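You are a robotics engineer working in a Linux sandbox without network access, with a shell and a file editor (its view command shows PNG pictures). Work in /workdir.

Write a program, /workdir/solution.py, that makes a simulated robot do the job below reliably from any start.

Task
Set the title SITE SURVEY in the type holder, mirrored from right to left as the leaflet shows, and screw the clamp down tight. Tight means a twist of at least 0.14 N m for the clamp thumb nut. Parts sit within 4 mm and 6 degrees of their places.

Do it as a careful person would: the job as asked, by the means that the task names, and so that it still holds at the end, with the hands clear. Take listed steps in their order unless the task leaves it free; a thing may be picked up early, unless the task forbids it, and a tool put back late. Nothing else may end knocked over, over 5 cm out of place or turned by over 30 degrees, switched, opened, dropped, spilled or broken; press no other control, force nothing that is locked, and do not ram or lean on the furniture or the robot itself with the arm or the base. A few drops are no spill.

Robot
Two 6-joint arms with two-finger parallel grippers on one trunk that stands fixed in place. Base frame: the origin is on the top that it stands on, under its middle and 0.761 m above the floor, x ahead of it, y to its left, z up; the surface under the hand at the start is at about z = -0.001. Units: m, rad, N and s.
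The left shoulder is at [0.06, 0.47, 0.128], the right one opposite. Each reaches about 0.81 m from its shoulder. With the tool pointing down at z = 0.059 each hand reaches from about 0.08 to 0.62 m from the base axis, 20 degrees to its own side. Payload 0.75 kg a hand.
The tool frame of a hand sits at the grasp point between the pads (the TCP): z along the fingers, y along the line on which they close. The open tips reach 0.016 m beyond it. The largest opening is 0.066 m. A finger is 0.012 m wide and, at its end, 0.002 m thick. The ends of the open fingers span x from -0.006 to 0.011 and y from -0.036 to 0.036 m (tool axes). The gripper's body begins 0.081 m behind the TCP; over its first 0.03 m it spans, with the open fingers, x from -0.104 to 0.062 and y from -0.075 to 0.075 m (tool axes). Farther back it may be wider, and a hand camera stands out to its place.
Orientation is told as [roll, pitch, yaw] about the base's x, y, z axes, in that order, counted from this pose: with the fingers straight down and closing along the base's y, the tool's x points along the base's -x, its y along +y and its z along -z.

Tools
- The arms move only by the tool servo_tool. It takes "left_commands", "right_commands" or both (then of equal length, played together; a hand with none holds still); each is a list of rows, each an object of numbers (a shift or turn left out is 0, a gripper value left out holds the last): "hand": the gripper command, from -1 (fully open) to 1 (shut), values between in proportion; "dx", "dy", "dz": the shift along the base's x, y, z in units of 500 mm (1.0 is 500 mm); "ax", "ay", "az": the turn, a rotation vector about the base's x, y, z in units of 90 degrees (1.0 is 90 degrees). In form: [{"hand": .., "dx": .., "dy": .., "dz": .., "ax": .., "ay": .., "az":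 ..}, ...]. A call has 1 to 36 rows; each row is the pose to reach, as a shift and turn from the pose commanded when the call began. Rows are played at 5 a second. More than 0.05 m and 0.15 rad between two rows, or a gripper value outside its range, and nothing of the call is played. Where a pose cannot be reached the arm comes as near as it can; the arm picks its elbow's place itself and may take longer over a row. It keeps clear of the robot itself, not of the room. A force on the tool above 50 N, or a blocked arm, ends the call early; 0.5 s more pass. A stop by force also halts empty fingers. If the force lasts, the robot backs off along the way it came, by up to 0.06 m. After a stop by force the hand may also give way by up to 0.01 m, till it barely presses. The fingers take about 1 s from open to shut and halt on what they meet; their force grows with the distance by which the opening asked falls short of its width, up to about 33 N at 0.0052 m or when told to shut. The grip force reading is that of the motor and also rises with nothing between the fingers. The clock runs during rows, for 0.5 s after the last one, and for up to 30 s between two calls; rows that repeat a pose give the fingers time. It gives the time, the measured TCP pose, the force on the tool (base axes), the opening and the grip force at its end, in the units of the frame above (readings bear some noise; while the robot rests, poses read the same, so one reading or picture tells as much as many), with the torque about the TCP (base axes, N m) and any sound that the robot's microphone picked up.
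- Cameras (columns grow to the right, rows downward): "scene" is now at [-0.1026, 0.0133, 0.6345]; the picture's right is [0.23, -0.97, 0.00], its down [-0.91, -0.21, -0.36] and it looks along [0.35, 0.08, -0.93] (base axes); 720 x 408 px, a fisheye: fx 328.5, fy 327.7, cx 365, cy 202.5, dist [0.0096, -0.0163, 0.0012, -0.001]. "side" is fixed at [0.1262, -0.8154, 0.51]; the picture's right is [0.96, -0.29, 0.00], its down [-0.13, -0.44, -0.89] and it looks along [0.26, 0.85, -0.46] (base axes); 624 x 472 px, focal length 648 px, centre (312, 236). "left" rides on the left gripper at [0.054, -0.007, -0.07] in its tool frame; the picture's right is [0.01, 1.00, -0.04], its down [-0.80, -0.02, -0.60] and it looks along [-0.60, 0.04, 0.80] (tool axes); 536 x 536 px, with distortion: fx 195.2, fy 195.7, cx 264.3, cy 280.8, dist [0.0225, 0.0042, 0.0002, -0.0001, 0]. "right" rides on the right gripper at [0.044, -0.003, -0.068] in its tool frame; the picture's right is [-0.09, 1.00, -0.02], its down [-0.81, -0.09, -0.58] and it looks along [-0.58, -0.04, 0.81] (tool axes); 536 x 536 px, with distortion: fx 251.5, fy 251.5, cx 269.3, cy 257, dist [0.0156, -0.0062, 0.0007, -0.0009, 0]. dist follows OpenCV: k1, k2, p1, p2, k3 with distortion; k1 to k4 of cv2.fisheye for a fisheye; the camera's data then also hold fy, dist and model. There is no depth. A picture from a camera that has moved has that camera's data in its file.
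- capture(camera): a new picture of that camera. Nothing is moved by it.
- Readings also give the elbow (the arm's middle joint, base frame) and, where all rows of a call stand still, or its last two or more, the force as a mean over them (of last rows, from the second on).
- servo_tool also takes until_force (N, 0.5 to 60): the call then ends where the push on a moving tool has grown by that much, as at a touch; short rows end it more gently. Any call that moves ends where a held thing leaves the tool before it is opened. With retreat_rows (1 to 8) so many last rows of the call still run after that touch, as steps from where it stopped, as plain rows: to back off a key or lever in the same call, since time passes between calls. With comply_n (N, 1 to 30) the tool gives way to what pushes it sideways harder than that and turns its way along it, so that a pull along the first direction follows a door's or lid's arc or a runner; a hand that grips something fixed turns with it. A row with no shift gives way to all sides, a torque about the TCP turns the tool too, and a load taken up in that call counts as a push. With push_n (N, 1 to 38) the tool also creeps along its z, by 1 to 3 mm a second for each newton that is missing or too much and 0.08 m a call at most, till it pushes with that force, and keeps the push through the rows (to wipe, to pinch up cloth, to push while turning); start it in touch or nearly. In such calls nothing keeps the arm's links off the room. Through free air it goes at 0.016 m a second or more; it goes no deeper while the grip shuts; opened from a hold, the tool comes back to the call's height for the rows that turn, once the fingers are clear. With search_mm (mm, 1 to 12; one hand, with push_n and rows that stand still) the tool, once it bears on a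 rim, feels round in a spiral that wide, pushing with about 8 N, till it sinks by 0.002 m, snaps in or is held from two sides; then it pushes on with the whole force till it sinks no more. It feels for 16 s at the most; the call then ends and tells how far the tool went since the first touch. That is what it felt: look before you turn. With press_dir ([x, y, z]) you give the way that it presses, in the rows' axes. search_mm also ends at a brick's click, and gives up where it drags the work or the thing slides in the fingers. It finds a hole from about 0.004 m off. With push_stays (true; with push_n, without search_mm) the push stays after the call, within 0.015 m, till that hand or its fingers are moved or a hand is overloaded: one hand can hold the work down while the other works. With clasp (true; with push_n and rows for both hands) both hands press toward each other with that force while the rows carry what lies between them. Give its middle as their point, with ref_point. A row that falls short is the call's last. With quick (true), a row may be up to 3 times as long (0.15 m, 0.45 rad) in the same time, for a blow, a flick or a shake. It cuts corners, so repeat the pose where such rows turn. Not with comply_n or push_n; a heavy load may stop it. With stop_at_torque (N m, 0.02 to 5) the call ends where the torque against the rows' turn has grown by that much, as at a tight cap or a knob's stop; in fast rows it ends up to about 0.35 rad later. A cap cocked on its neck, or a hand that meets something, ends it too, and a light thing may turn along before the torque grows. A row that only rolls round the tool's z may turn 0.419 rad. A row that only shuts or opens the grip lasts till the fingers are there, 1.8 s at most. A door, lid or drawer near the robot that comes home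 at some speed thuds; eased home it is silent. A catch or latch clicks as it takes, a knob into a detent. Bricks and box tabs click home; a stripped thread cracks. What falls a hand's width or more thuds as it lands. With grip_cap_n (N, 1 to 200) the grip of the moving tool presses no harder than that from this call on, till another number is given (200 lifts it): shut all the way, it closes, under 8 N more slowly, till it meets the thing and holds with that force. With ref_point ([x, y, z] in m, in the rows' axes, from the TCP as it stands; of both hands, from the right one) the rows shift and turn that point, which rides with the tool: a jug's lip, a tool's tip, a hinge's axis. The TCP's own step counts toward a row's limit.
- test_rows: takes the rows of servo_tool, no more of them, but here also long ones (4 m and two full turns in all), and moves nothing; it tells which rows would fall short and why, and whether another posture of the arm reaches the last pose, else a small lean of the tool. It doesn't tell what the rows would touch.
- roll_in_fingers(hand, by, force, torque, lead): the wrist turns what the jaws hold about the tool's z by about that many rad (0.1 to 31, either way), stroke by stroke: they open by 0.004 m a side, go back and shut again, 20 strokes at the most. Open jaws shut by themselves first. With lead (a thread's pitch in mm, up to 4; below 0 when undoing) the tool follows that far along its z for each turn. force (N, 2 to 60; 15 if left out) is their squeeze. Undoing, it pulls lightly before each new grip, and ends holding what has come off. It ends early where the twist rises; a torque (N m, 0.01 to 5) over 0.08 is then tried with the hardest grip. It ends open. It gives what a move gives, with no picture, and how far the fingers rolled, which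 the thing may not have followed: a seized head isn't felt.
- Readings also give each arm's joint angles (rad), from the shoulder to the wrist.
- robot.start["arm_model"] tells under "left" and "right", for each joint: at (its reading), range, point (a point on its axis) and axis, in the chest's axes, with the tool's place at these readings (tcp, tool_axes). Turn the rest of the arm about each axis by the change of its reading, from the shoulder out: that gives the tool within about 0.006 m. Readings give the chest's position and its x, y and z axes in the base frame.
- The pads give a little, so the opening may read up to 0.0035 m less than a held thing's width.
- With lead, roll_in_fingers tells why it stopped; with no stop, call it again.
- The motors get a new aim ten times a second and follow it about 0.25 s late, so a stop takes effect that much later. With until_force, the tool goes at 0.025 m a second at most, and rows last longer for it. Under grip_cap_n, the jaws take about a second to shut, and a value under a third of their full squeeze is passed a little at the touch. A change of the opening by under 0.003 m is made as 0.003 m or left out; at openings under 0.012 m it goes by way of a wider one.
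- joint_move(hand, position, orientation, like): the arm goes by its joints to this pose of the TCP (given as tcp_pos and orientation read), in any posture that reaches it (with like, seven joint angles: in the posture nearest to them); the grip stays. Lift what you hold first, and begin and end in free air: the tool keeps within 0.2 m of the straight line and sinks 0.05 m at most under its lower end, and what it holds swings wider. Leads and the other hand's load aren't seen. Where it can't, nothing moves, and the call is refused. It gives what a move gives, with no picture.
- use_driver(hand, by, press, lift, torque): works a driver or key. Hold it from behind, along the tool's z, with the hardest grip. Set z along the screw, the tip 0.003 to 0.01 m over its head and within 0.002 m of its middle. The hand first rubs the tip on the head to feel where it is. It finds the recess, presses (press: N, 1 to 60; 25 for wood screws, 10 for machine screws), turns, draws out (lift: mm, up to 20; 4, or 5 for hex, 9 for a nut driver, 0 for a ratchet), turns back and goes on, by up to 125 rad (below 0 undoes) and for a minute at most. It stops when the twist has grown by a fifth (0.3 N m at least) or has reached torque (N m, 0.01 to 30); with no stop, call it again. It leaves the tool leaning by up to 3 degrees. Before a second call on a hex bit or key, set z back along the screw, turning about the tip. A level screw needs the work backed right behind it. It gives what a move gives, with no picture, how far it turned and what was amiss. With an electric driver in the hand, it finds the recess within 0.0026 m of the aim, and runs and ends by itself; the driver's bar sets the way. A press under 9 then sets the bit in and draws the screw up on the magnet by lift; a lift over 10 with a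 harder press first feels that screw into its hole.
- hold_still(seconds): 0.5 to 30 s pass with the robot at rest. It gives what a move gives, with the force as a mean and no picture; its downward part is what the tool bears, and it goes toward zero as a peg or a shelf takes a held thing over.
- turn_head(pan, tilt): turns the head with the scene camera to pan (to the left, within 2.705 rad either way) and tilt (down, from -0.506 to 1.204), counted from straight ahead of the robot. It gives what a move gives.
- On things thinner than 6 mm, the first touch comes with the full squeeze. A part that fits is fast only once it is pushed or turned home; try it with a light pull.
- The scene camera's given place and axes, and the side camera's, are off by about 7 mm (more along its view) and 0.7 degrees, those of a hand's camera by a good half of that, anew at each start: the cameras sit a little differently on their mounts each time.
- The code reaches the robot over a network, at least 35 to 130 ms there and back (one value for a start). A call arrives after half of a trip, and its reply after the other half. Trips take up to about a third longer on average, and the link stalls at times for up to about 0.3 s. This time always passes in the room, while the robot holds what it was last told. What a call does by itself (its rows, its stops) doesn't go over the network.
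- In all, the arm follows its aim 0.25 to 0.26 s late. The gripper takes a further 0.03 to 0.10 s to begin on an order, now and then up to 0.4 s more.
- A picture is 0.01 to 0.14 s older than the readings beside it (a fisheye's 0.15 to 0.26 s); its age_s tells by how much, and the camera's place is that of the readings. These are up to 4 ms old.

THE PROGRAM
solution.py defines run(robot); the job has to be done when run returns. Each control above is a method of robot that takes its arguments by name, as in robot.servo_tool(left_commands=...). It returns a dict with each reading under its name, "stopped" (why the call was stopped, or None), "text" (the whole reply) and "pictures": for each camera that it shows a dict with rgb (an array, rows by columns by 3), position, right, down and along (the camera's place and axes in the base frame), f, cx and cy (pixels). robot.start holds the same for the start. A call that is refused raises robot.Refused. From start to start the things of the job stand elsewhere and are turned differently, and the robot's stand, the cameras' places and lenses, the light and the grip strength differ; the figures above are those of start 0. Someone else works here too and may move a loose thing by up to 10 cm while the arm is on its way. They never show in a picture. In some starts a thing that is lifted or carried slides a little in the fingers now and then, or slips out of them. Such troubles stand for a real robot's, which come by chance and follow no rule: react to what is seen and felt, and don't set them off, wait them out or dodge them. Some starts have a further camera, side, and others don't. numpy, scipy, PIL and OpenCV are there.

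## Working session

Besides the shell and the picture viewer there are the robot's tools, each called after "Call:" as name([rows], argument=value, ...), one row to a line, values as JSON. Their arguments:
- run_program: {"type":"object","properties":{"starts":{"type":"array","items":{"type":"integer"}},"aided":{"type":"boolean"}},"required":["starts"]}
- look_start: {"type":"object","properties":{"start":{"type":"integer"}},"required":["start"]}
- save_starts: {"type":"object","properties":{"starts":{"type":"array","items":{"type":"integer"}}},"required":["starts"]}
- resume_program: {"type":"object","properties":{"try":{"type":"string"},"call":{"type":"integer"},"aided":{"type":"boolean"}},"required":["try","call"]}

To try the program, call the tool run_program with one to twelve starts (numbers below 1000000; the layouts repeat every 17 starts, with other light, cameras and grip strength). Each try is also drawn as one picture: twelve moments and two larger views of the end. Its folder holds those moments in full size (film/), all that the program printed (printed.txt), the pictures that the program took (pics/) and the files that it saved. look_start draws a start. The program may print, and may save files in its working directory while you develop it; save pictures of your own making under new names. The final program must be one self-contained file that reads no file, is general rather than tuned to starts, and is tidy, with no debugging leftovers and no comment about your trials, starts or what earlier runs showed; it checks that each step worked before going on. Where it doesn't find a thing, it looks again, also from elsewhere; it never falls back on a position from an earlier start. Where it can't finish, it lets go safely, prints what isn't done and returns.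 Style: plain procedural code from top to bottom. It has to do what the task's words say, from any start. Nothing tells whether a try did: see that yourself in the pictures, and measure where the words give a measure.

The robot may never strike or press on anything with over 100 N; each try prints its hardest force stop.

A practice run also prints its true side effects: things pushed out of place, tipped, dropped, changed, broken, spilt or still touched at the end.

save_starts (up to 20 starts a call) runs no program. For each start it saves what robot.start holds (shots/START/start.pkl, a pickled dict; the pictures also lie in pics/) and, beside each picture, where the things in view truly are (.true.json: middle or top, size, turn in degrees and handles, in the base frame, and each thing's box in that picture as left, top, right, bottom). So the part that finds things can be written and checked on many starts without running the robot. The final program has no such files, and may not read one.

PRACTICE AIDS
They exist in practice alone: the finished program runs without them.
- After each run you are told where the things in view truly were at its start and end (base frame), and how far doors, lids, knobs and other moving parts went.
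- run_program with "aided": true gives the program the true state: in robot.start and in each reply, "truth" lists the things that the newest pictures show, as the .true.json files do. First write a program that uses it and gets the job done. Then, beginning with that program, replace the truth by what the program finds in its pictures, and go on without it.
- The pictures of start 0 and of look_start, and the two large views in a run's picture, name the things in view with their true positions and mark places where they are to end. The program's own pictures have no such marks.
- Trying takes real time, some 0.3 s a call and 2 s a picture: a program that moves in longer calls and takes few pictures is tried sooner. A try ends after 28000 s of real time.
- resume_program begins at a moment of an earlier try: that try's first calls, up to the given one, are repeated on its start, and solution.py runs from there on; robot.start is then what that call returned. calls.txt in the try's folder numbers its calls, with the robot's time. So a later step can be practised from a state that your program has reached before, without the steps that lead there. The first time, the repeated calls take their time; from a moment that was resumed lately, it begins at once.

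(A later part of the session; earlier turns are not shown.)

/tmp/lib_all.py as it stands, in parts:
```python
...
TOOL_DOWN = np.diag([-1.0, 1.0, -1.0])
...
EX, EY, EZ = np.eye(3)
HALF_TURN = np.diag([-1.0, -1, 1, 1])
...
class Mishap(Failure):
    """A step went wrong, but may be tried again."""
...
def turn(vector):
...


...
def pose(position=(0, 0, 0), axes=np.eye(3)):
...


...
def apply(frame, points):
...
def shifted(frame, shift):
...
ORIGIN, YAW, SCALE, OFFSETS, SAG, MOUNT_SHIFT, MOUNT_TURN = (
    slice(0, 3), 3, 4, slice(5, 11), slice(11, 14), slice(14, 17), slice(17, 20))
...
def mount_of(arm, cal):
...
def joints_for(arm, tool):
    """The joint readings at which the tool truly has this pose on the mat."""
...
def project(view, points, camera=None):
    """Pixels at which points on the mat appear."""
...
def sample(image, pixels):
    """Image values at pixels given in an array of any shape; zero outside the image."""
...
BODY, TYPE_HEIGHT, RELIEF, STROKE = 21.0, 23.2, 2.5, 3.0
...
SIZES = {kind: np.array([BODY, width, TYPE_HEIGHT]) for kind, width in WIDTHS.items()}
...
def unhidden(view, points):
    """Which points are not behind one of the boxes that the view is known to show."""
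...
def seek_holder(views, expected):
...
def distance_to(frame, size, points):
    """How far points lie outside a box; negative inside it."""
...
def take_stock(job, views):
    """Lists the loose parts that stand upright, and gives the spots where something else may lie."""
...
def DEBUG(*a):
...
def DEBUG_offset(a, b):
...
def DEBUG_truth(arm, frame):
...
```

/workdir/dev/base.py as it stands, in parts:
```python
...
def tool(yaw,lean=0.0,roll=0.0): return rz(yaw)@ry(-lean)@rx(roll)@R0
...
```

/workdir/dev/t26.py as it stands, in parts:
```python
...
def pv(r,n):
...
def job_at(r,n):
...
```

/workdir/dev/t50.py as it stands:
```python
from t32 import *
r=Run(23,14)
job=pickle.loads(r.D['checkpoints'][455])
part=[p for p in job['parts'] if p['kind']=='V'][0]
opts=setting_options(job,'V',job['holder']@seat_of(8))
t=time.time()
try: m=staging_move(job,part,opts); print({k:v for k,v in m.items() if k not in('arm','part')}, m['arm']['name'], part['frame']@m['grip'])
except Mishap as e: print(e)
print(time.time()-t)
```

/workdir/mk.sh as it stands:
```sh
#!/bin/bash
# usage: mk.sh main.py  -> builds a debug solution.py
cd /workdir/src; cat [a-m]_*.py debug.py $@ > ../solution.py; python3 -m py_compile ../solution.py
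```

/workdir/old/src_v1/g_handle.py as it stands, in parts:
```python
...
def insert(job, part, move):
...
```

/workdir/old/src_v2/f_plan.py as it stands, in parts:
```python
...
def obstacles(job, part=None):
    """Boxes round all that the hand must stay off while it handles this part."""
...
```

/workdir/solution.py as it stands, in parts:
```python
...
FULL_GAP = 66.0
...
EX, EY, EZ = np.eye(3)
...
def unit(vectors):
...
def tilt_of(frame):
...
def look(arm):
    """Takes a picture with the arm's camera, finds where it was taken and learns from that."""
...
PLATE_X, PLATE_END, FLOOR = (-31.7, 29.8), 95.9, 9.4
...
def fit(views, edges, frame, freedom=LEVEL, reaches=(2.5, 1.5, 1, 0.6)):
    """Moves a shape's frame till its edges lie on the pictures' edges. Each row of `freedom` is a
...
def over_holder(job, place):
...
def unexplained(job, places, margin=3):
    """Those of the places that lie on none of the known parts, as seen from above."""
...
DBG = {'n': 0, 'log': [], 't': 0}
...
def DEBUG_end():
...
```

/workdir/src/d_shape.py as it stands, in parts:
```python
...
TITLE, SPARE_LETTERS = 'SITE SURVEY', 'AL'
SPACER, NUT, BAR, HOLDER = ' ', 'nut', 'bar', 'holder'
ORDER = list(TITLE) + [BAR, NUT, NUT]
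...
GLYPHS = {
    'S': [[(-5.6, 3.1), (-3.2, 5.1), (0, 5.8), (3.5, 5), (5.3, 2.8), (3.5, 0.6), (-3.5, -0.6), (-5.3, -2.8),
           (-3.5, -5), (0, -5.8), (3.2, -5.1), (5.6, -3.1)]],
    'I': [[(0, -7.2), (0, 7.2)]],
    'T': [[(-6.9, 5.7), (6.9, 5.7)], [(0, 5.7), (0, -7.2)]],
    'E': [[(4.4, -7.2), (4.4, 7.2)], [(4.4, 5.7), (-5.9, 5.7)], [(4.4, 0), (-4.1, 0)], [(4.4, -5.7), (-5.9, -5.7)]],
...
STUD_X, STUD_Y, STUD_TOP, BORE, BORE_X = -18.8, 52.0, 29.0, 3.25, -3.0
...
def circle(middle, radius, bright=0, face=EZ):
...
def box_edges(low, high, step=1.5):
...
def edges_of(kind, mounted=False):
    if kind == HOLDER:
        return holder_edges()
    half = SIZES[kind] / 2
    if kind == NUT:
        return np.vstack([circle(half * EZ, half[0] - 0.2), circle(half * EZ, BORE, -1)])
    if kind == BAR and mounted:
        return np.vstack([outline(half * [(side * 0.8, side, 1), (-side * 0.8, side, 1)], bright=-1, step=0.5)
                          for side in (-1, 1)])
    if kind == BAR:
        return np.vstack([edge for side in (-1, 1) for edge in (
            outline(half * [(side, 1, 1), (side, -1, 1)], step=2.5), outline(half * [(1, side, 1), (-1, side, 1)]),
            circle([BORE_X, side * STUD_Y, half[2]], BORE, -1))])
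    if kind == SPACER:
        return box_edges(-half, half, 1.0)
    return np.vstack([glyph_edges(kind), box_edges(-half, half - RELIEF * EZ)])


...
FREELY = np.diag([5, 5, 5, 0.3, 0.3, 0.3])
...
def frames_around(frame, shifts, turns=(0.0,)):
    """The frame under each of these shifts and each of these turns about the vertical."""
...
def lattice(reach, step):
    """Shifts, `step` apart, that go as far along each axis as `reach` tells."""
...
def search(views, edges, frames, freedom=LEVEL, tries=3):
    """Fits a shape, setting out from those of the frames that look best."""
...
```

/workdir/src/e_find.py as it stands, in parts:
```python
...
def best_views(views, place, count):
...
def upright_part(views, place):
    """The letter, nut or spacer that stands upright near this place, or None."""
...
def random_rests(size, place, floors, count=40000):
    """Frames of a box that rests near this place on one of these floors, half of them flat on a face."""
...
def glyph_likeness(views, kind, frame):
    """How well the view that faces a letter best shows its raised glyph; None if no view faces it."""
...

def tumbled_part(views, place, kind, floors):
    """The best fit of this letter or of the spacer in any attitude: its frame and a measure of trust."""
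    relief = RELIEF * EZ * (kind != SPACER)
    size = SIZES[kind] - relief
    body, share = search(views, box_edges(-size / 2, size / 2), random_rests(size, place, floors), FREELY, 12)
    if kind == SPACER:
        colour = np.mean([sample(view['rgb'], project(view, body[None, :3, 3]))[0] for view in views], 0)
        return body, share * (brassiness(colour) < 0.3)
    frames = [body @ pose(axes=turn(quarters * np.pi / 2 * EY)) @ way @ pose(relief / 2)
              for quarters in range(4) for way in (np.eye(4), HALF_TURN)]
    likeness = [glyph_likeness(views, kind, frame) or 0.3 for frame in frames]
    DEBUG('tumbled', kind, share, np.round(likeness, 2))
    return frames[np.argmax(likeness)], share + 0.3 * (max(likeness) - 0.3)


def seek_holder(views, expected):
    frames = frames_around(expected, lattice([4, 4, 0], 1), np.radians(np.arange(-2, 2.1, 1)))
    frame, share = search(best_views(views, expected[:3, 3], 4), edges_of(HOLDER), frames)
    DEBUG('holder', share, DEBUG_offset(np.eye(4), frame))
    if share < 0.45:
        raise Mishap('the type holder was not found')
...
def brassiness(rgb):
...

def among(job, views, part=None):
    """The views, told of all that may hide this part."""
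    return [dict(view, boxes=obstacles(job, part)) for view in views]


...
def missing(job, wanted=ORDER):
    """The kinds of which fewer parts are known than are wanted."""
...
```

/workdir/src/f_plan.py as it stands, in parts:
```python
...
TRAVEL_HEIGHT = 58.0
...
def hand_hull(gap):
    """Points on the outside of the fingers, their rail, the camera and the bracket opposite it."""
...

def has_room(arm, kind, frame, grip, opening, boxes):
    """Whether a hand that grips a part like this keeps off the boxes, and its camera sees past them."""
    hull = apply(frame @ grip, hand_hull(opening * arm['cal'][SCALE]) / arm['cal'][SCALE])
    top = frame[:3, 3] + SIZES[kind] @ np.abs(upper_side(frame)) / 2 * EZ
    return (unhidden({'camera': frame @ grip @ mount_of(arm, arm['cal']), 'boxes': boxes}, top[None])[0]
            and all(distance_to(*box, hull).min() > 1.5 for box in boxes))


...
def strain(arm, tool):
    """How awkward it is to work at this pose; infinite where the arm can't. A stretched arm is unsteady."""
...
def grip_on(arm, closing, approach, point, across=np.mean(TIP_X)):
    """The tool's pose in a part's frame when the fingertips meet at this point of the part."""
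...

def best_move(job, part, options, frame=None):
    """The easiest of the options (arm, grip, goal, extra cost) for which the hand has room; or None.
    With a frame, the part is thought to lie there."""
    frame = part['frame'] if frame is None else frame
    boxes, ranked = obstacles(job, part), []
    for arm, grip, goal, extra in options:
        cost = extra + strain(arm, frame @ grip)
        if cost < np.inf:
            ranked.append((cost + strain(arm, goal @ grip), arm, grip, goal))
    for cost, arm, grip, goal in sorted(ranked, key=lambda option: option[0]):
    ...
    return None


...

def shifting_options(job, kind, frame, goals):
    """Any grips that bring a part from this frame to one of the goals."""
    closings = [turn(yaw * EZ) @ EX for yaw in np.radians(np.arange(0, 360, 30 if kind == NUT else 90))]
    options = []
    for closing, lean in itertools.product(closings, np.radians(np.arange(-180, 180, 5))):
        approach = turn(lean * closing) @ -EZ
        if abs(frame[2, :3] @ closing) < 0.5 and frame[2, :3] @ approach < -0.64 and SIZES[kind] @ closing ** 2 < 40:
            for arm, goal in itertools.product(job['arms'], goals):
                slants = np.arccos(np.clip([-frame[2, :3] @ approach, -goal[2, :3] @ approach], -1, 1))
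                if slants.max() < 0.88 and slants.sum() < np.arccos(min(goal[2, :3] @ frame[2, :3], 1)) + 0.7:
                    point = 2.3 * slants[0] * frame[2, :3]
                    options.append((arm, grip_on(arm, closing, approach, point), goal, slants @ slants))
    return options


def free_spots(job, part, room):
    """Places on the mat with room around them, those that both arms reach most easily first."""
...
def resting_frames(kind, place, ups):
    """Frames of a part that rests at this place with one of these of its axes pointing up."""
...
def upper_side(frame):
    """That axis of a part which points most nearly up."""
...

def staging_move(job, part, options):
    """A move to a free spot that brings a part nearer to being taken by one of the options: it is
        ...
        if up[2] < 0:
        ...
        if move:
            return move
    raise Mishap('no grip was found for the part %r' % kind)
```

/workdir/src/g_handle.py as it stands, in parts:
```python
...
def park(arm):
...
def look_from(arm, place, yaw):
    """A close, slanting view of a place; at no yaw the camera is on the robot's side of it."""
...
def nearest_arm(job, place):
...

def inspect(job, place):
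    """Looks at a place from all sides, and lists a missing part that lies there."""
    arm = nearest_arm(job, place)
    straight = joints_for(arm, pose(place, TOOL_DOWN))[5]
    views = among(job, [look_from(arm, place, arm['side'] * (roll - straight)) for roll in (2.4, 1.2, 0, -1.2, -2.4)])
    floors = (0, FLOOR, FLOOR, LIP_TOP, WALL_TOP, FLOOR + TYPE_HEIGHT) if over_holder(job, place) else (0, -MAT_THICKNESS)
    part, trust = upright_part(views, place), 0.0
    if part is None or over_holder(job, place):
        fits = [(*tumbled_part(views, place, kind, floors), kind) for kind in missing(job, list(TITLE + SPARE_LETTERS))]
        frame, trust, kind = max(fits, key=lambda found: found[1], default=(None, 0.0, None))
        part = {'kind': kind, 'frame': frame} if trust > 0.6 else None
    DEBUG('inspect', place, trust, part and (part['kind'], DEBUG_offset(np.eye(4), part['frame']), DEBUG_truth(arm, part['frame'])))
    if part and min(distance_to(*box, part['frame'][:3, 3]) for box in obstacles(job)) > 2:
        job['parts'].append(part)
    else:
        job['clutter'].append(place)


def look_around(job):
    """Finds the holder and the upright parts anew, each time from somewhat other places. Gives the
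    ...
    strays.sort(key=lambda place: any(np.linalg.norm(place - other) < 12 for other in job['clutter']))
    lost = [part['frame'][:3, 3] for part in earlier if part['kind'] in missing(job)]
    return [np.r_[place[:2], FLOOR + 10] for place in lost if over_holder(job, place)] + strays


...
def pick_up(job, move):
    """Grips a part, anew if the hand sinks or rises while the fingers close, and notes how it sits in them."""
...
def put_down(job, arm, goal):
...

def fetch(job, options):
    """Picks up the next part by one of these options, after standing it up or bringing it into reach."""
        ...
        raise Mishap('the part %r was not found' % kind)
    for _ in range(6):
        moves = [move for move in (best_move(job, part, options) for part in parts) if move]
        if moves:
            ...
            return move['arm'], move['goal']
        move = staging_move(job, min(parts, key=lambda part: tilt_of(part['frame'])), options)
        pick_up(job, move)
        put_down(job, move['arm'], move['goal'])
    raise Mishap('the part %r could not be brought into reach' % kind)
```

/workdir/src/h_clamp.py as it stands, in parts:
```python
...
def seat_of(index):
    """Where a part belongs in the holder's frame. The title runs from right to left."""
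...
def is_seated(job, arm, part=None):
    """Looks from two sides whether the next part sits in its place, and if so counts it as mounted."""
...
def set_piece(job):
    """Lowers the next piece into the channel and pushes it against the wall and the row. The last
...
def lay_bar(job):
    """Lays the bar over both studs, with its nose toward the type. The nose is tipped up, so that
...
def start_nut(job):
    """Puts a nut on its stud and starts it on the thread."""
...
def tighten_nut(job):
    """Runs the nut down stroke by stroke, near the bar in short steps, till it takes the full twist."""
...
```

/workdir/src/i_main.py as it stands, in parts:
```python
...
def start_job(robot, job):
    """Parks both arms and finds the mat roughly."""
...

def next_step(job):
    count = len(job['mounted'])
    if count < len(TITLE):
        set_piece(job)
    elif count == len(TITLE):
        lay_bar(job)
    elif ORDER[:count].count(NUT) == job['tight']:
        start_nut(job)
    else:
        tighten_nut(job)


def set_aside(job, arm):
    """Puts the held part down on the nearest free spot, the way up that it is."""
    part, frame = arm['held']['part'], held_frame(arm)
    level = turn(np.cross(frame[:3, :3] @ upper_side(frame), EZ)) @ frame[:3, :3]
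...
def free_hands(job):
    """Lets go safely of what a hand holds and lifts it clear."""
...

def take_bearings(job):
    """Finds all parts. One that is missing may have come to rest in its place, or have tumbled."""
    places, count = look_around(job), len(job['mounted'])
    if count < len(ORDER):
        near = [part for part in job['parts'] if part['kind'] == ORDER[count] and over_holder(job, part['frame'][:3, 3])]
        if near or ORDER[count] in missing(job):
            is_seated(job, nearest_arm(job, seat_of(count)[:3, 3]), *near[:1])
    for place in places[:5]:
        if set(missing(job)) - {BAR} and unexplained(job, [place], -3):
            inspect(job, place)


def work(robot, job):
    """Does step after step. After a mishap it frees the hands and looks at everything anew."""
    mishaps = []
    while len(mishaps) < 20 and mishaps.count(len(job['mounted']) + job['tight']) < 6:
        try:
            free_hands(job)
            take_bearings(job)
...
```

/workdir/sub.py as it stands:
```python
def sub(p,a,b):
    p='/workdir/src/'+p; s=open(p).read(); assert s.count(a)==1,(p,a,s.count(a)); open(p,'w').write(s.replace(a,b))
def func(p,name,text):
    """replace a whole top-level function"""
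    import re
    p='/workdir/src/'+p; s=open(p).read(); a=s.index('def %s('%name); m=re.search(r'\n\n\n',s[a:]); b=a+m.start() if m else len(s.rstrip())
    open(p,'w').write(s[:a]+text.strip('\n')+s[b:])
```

```bash
cd /workdir && python3 - <<'E'
from sub import *
func('f_plan.py','has_room','''
def has_room(arm, kind, frame, grip, opening, boxes, margin):
    """Whether a hand that grips a part like this keeps off the boxes, and its camera sees past them."""
    hull = apply(frame @ grip, hand_hull(opening * arm['cal'][SCALE]) / arm['cal'][SCALE])
    top = frame[:3, 3] + SIZES[kind] @ np.abs(upper_side(frame)) / 2 * EZ
    return (unhidden({'camera': frame @ grip @ mount_of(arm, arm['cal']), 'boxes': boxes}, top[None])[0]
            and all(distance_to(*box, hull).min() > margin for box in boxes))
''')
func('f_plan.py','best_move','''
def best_move(job, part, options, frame=None, margin=1.5):
    """The easiest of the options (arm, grip, goal, extra cost) for which the hand has room; or None.
    With a frame, the part is thought to lie there."""
    frame = part['frame'] if frame is None else frame
    boxes, ranked = obstacles(job, part), []
    for arm, grip, goal, extra in options:
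        cost = extra + strain(arm, frame @ grip)
        if cost < np.inf:
            ranked.append((cost + strain(arm, goal @ grip), arm, grip, goal))
    for cost, arm, grip, goal in sorted(ranked, key=lambda option: option[0]):
        width = SIZES[part['kind']] @ grip[:3, 1] ** 2
        if cost < np.inf and has_room(arm, part['kind'], goal, grip, width + 7, boxes, margin):
            for opening in width + np.array([16, 11, 4 + 2 * margin]):
                if has_room(arm, part['kind'], frame, grip, opening, boxes, margin):
                    return {'part': part, 'arm': arm, 'grip': grip, 'goal': goal, 'width': width,
                            'opening': opening, 'cost': cost}
    return None
''')
sub('f_plan.py','''def staging_move(job, part, options):''','''def freeing_move(job, part):
    """A move to a free spot for a part that is in the way or hemmed in. If need be it is gripped
    nearer to its top or its sides, and with less room to spare."""
    kind, up = part['kind'], upper_side(part['frame'])
    goals = [goal for place in free_spots(job, part, 30)[:2] for goal in resting_frames(kind, place, [up])[::4]]
    rises = np.linspace(0, SIZES[kind] @ np.abs(up) / 2 - 3 - RELIEF * max(up[2], 0), 3)
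    options = [(arm, shifted(grip, rise * part['frame'][2, :3] + aside * grip[:3, 0]), goal, cost + (rise + abs(aside)) / 4)
               for arm, grip, goal, cost in shifting_options(job, kind, part['frame'], goals)
               for rise in rises for aside in (0, -4, 4)]
    move = best_move(job, part, options) or best_move(job, part, options, margin=0)
    if not move:
        raise Mishap('no grip was found for the part %r' % kind)
    return move


def staging_move(job, part, options):''')
sub('f_plan.py','''            return move
    raise Mishap('no grip was found for the part %r' % kind)''','''            return move
    return freeing_move(job, part)''')
E
cd dev; python3 t50.py
```

```text
{'grip': array([[ -0.  ,  -1.  ,   0.  ,  -0.52],
       [ -0.  ,   0.  ,   1.  , -19.91],
       [ -1.  ,   0.  ,  -0.  ,   4.05],
       [  0.  ,   0.  ,   0.  ,   1.  ]]), 'goal': array([[   0.  ,    0.  ,   -1.  , -140.  ],
       [   1.  ,    0.  ,    0.  , -110.  ],
       [   0.  ,   -1.  ,    0.  ,    9.05],
       [   0.  ,    0.  ,    0.  ,    1.  ]]), 'width': np.float64(21.0), 'opening': np.float64(37.0), 'cost': np.float64(1.3702026461487358)} left [[-0.01 -0.99 -0.15 13.34]
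 [-1.    0.01 -0.   52.49]
 [ 0.    0.15 -0.99 40.07]
 [ 0.    0.    0.    1.  ]]
5.039897203445435
```

```bash
cd /workdir && python3 - <<'E'
from sub import *
sub('d_shape.py','''        return np.vstack([circle(half * EZ, half[0] - 0.2), circle(half * EZ, BORE, -1)])''',
'''        return np.vstack([circle(half * face, radius, bright, face)
                          for face in (EZ, -EZ) for radius, bright in ((half[0] - 0.2, 0), (BORE, -1))])''')
func('e_find.py','tumbled_part','''
def tumbled_part(views, place, kind, floors):
    """The best fit of this letter, spacer or nut in any attitude: its frame and a measure of trust."""
    relief = RELIEF * EZ * (kind in GLYPHS)
    size = SIZES[kind] - relief
    edges = edges_of(NUT) if kind == NUT else box_edges(-size / 2, size / 2)
    body, share = search(views, edges, random_rests(size, place, floors), FREELY, 12)
    DEBUG('tumbled', repr(kind), share, DEBUG_offset(np.eye(4), body))
    if kind == NUT:
        x, y, z = body[:3, 2] * np.copysign(1, body[2, 2])
        return pose(body[:3, 3], turn(np.arctan2(y, x) * EZ) @ turn(np.arctan2(np.hypot(x, y), z) * EY)), share
    if kind == SPACER:
        colour = np.mean([sample(view['rgb'], project(view, body[None, :3, 3]))[0] for view in views], 0)
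        return body, share * (brassiness(colour) < 0.3)
    frames = [body @ pose(axes=turn(quarters * np.pi / 2 * EY)) @ way @ pose(relief / 2)
              for quarters in range(4) for way in (np.eye(4), HALF_TURN)]
    likeness = [glyph_likeness(views, kind, frame) or 0.3 for frame in frames]
    DEBUG('tumbled', kind, share, np.round(likeness, 2))
    return frames[np.argmax(likeness)], share + 0.3 * (max(likeness) - 0.3)
''')
sub('e_find.py','''def among(job''','''def floors_near(job, place):
    """The heights of the things on which a part may rest near this place."""
    tops = [frame[2, 3] + np.abs(frame[2, :3]) @ size / 2 for frame, size in obstacles(job)
            if distance_to(frame, size, np.r_[place[:2], frame[2, 3]]) < 15]
    return np.unique(np.round([top for top in tops if top < 40]))


def covered_letters(job, views):
    """The places of those letters in the row whose faces do not show: something may lie on them."""
    frames = [(kind, job['holder'] @ seat) for kind, seat in zip(TITLE, job['mounted']) if kind in GLYPHS]
    return [frame[:3, 3] for kind, frame in frames if all(
        glyph_likeness([view], kind, near) < 0.7
        for view in best_views(views, frame[:3, 3], 1) for near in frames_around(frame, lattice([1, 2, 0], 1)))]


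def among(job''')
func('g_handle.py','inspect','''
def inspect(job, place):
    """Looks at a place from all sides, and lists a missing part that lies there."""
    arm = nearest_arm(job, place)
    straight = joints_for(arm, pose(place, TOOL_DOWN))[5]
    views = among(job, [look_from(job, arm, place, arm['side'] * (roll - straight)) for roll in (2.4, 1.2, 0, -1.2, -2.4)])
    part, trust = upright_part(views, place), 0.0
    if part is None or len(floors_near(job, place)) > 2:
        fits = [(*tumbled_part(views, place, kind, floors_near(job, place)), kind)
                for kind in missing(job, ORDER + list(SPARE_LETTERS)) if kind != BAR]
        frame, trust, kind = max(fits, key=lambda found: found[1], default=(None, 0.0, None))
        part = {'kind': kind, 'frame': frame} if trust > 0.6 else None
    DEBUG('inspect', place, trust, part and (part['kind'], DEBUG_offset(np.eye(4), part['frame']), DEBUG_truth(arm, part['frame'])))
    if part and min(distance_to(*box, part['frame'][:3, 3]) for box in obstacles(job)) > 2:
        job['parts'].append(part)
    else:
        job['clutter'].append(place)
''')
E
grep -n "look_from\|TRAVEL_HEIGHT\|height=" src/[a-m]_*.py
```

```text
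src/f_plan.py:3:TRAVEL_HEIGHT = 58.0
src/f_plan.py:26:def raised(arm, tool, height=TRAVEL_HEIGHT):
src/g_handle.py:3:def travel(arm, tool, gap=None, height=TRAVEL_HEIGHT):
src/g_handle.py:35:def look_from(arm, place, yaw):
src/g_handle.py:50:    views = among(job, [look_from(job, arm, place, arm['side'] * (roll - straight)) for roll in (2.4, 1.2, 0, -1.2, -2.4)])
src/h_clamp.py:20:    views = [look_from(arm, place + (kind == BAR) * 50 * yaw * EY, yaw) for yaw in yaws]
src/h_clamp.py:94:    travel(arm, carrying(arm, over_stud(job, axes)), height=52)
```

```bash
cd /workdir && python3 - <<'E'
from sub import *
func('g_handle.py','look_from','''
def look_from(job, arm, place, yaw):
    """A close, slanting view of a place; at no yaw the camera is on the robot's side of it."""
    axes = turn(yaw * EZ) @ TOOL_DOWN
    travel(arm, pose(place + 25 * axes[:, 0], axes), FULL_GAP, 60 if over_holder(job, place) else 45)
    return look(arm)
''')
sub('h_clamp.py','look_from(arm, place +','look_from(job, arm, place +')
sub('g_handle.py','''    lost = [part['frame'][:3, 3] for part in earlier if part['kind'] in missing(job)]
    return [np.r_[place[:2], FLOOR + 10] for place in lost if over_holder(job, place)] + strays
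''','''    lost = [np.r_[part['frame'][:2, 3], FLOOR + 10] for part in earlier if part['kind'] in missing(job)]
    DEBUG('covered', covered_letters(job, views))
    return covered_letters(job, views)[:2] + unexplained(job, [place for place in lost if over_holder(job, place)], -3) + strays
''')
func('i_main.py','take_bearings','''
def take_bearings(job):
    """Finds all parts. The piece set last may have been knocked, and a missing part may have come
    to rest in its place or have tumbled."""
    places = look_around(job)
    if 0 < len(job['mounted']) <= len(TITLE):
        last = apply(job['holder'], job['mounted'].pop()[:3, 3])
        if not is_seated(job, nearest_arm(job, last)):
            places.insert(0, last)
    count = len(job['mounted'])
    if count < len(ORDER):
        near = [part for part in job['parts'] if part['kind'] == ORDER[count] and over_holder(job, part['frame'][:3, 3])]
        if near or ORDER[count] in missing(job):
            is_seated(job, nearest_arm(job, seat_of(count)[:3, 3]), *near[:1])
    for place in places[:6]:
        if set(missing(job)) - {BAR} and all(np.linalg.norm(part['frame'][:2, 3] - place[:2]) > 8 for part in job['parts']):
            inspect(job, place)
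''')
func('i_main.py','next_step','''
def next_step(job):
    count = len(job['mounted'])
    fallen = [part for part in job['parts'] if over_holder(job, part['frame'][:3, 3])]
    if any(part['kind'] not in ORDER[count:count + 1] for part in fallen):
        shift_part(job, freeing_move(job, max(fallen, key=lambda part: part['frame'][2, 3])))
    elif count < len(TITLE):
        set_piece(job)
    elif count == len(TITLE):
        lay_bar(job)
    elif ORDER[:count].count(NUT) == job['tight']:
        start_nut(job)
    else:
        tighten_nut(job)
''')
sub('g_handle.py','''def fetch(job''','''def shift_part(job, move):
    pick_up(job, move)
    put_down(job, move['arm'], move['goal'])


def fetch(job''')
sub('g_handle.py','''        move = staging_move(job, min(parts, key=lambda part: tilt_of(part['frame'])), options)
        pick_up(job, move)
        put_down(job, move['arm'], move['goal'])
''','''        shift_part(job, staging_move(job, min(parts, key=lambda part: tilt_of(part['frame'])), options))
''')
sub('g_handle.py','''    for _ in range(6):
        moves =''','''    for _ in range(7):
        moves =''')
func('f_plan.py','shifting_options','''
def shifting_options(job, kind, frame, goals):
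    """Any grips that bring a part from this frame to one of the goals. Of a nut the camera has to see a face."""
    closings = [turn(yaw * EZ) @ EX for yaw in np.radians(np.arange(0, 360, 30 if kind == NUT else 90))]
    options = []
    for closing, lean in itertools.product(closings, np.radians(np.arange(-180, 180, 5))):
        approach = turn(lean * closing) @ -EZ
        if abs(frame[2, :3] @ closing) < 0.5 and frame[2, :3] @ approach < -0.64 and SIZES[kind] @ closing ** 2 < 40:
            for arm, goal in itertools.product(job['arms'], goals):
                slants = np.arccos(np.clip([-frame[2, :3] @ approach, -goal[2, :3] @ approach], -1, 1))
                if slants.max() < 0.88 and slants.sum() < np.arccos(min(goal[2, :3] @ frame[2, :3], 1)) + 0.7:
                    grip = grip_on(arm, closing, approach, 2.3 * slants[0] * frame[2, :3])
                    if kind != NUT or abs(unit((grip @ arm['mount'])[:3, 3])[2]) > 0.4:
                        options.append((arm, grip, goal, slants @ slants))
    return options
''')
E
cat > src/x_drop.py <<'E'
DROP = {'arm': None, 'done': set(), 'rng': None, 'p': 0.8}
class DEBUG_Dropper(DEBUG_Spy):
    def servo_tool(self, **kw):
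        arm = DROP['arm']
        if arm is None:
            DBG['calls'] += 1
            return self.robot.servo_tool(**kw)
        DROP['arm'] = None
        key = arm['name'] + '_commands'; rows = kw[key]; rng = DROP['rng']
        n = len(rows)
        k = int(rng.integers(max(n - 7, 1), n)) if rng.random() < 0.75 else int(rng.integers(1, n))
        rows = (rows + rows[-1:] * 3)[:k + 3]
        rows = [dict(r, hand=float(1 - 2 * (arm['gap'] + 6) / FULL_GAP)) if i >= k else r for i, r in enumerate(rows)]
        DBG['calls'] += 2
        self.robot.servo_tool(**{key: rows})
        r = self.robot.servo_tool(**{key: [{'hand': 1.0, 'dz': 0.02}] })
        DEBUG('DROPPED', repr(arm['held']['part']['kind']), k, n)
        r['stopped'] = 'test drop'
        return r
DEBUG_travel = travel
def travel(arm, tool, gap=None, height=TRAVEL_HEIGHT):
    park(arm['other'])
    if arm.get('held'):
        key = (len(DROP['job']['mounted']), arm['held']['part']['kind'])
        if key not in DROP['done'] and over_holder(DROP['job'], tool[:3, 3]):
            DROP['done'].add(key)
            if DROP['rng'].random() < DROP['p']: DROP['arm'] = arm
    DEBUG_travel(arm, tool, gap, height)

def run(robot):
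    robot = DEBUG_Dropper(robot)
    DROP['rng'] = np.random.default_rng(int(abs(robot.start['left_tcp_pos'][0]) * 1e6))
    job = DROP['job'] = {'arms': [], 'holder': np.eye(4), 'parts': [], 'unknown': [], 'clutter': [], 'mounted': [], 'tight': 0, 'surveys': 0}
    try:
        start_job(robot, job)
        work(robot, job)
        print('done')
    except Failure as failure:
        print('Not done:', failure, len(job['mounted']), job['tight'])
        free_hands(job)
    finally:
        DEBUG_end()
    for arm in job['arms']:
        park(arm)
E
./mk.sh x_drop.py && sed -i 's/while len(mishaps) < 20 and mishaps.count(len(job\[.mounted.\]) + job\[.tight.\]) < 6/while len(mishaps) < 40 and mishaps.count(len(job["mounted"]) + job["tight"]) < 4/' solution.py && grep -n "while len(mishaps" solution.py; df -h /workdir | tail -1; du -sh runs
```

```text
1778:    while len(mishaps) < 40 and mishaps.count(len(job["mounted"]) + job["tight"]) < 4:
/dev/vda        252G  3.8G   78G   5% /
1.9G	runs
```

```bash
cd /workdir/dev && cat > t53.py <<'E'
from t32 import *
r=Run(23,14); n=159
job=job_at(r,n)
V=[pv(r,m) for m in range(n-19,n+1)]
job['parts']=[]
take_stock(job,V)
print(covered_letters(job,V))
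place=np.array([7.69,45.34,19.4])
print(floors_near(job,place), floors_near(job,np.array([-100,200,12.])), floors_near(job,np.array([-200,200,12.])), floors_near(job,np.array([-110,0,12.])))
W=among(job,[pv(r,m) for m in range(162,167)])
for k in ('V','E',NUT,SPACER):
    t=time.time(); print(k,tumbled_part(W,place,k,floors_near(job,place))[1],time.time()-t)
r=Run(23,15); n=175
job=job_at(r,178)
V=[pv(r,m) for m in range(n-19,n+1)]
job['holder']=seek_holder(among(job,V),job['holder'])
print(covered_letters(job,V))
E
python3 t53.py
```

```text
[0 0] holder 0.868 [ 0.5 -0.6  0.   0.   0.   0. ]
[0 0] bar [0.8, 0.58] [-106.    12.7   10.7   -0.1    0.    -7.8] 0.084
[0 0] stock bar(-105,12) Y(-152,-17) nut(-122,-243) nut(-71,130) L(-44,-274) E(52,-186) A(94,-164)
[0 0] strays 42 0.58(10,44) 0.35(-236,314) 0.32(-174,-144) 0.30(-172,-190) 0.29(42,20) 0.29(-134,2) 0.28(16,-88) 0.28(-24,-90) missing ['V']
[]
[-6.  0.  6.  9. 11. 18.] [-6.  0.] [-6.] [-6.  0. 15.]
[0 0] tumbled 'V' 0.826 [10.8 47.1 20.3 75.7 75.3 64.5]
[0 0] tumbled V 0.826 [-0.26 -0.2   0.27  0.8  -0.07 -0.05  0.22  0.34]
V 0.97691876421626 2.4053990840911865
[0 0] tumbled 'E' 0.782 [11.1 47.1 22.5 75.6 75.5 64.7]
[0 0] tumbled E 0.782 [-0.16  0.    0.37  0.49 -0.05  0.    0.38 -0.02]
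E 0.840268710312896 2.2396605014801025
[0 0] tumbled 'nut' 0.681 [ 10.1  45.2   4.6  -1.8 -95.5  -2.1]
nut 0.6806997399153992 2.556494951248169
[0 0] tumbled ' ' 0.6 [  11.3   45.9   24.    -9.7 -123.  -122.2]
  0.0 4.069059133529663
[0 0] holder 0.782 [-0.1  0.5  0.   0.   0.  -0.2]
[]
```

```bash
cd /workdir && python3 - <<'E'
from sub import *
sub('e_find.py','''        return pose(body[:3, 3], turn(np.arctan2(y, x) * EZ) @ turn(np.arctan2(np.hypot(x, y), z) * EY)), share
''','''        frame = pose(body[:3, 3], turn(np.arctan2(y, x) * EZ) @ turn(np.arctan2(np.hypot(x, y), z) * EY))
        return frame, min(share, fit(views, edges[edges[:, 12] != 0], frame, FREELY / 20, (0.6,))[1])
''')
E
cd dev; python3 t53.py | grep '^nut'; cd ..; ./mk.sh x_drop.py && sed -i 's/while len(mishaps) < 20 and mishaps.count(len(job\[.mounted.\]) + job\[.tight.\]) < 6/while len(mishaps) < 40 and mishaps.count(len(job["mounted"]) + job["tight"]) < 4/' solution.py
```

```text
nut 0.0 2.7538113594055176
```

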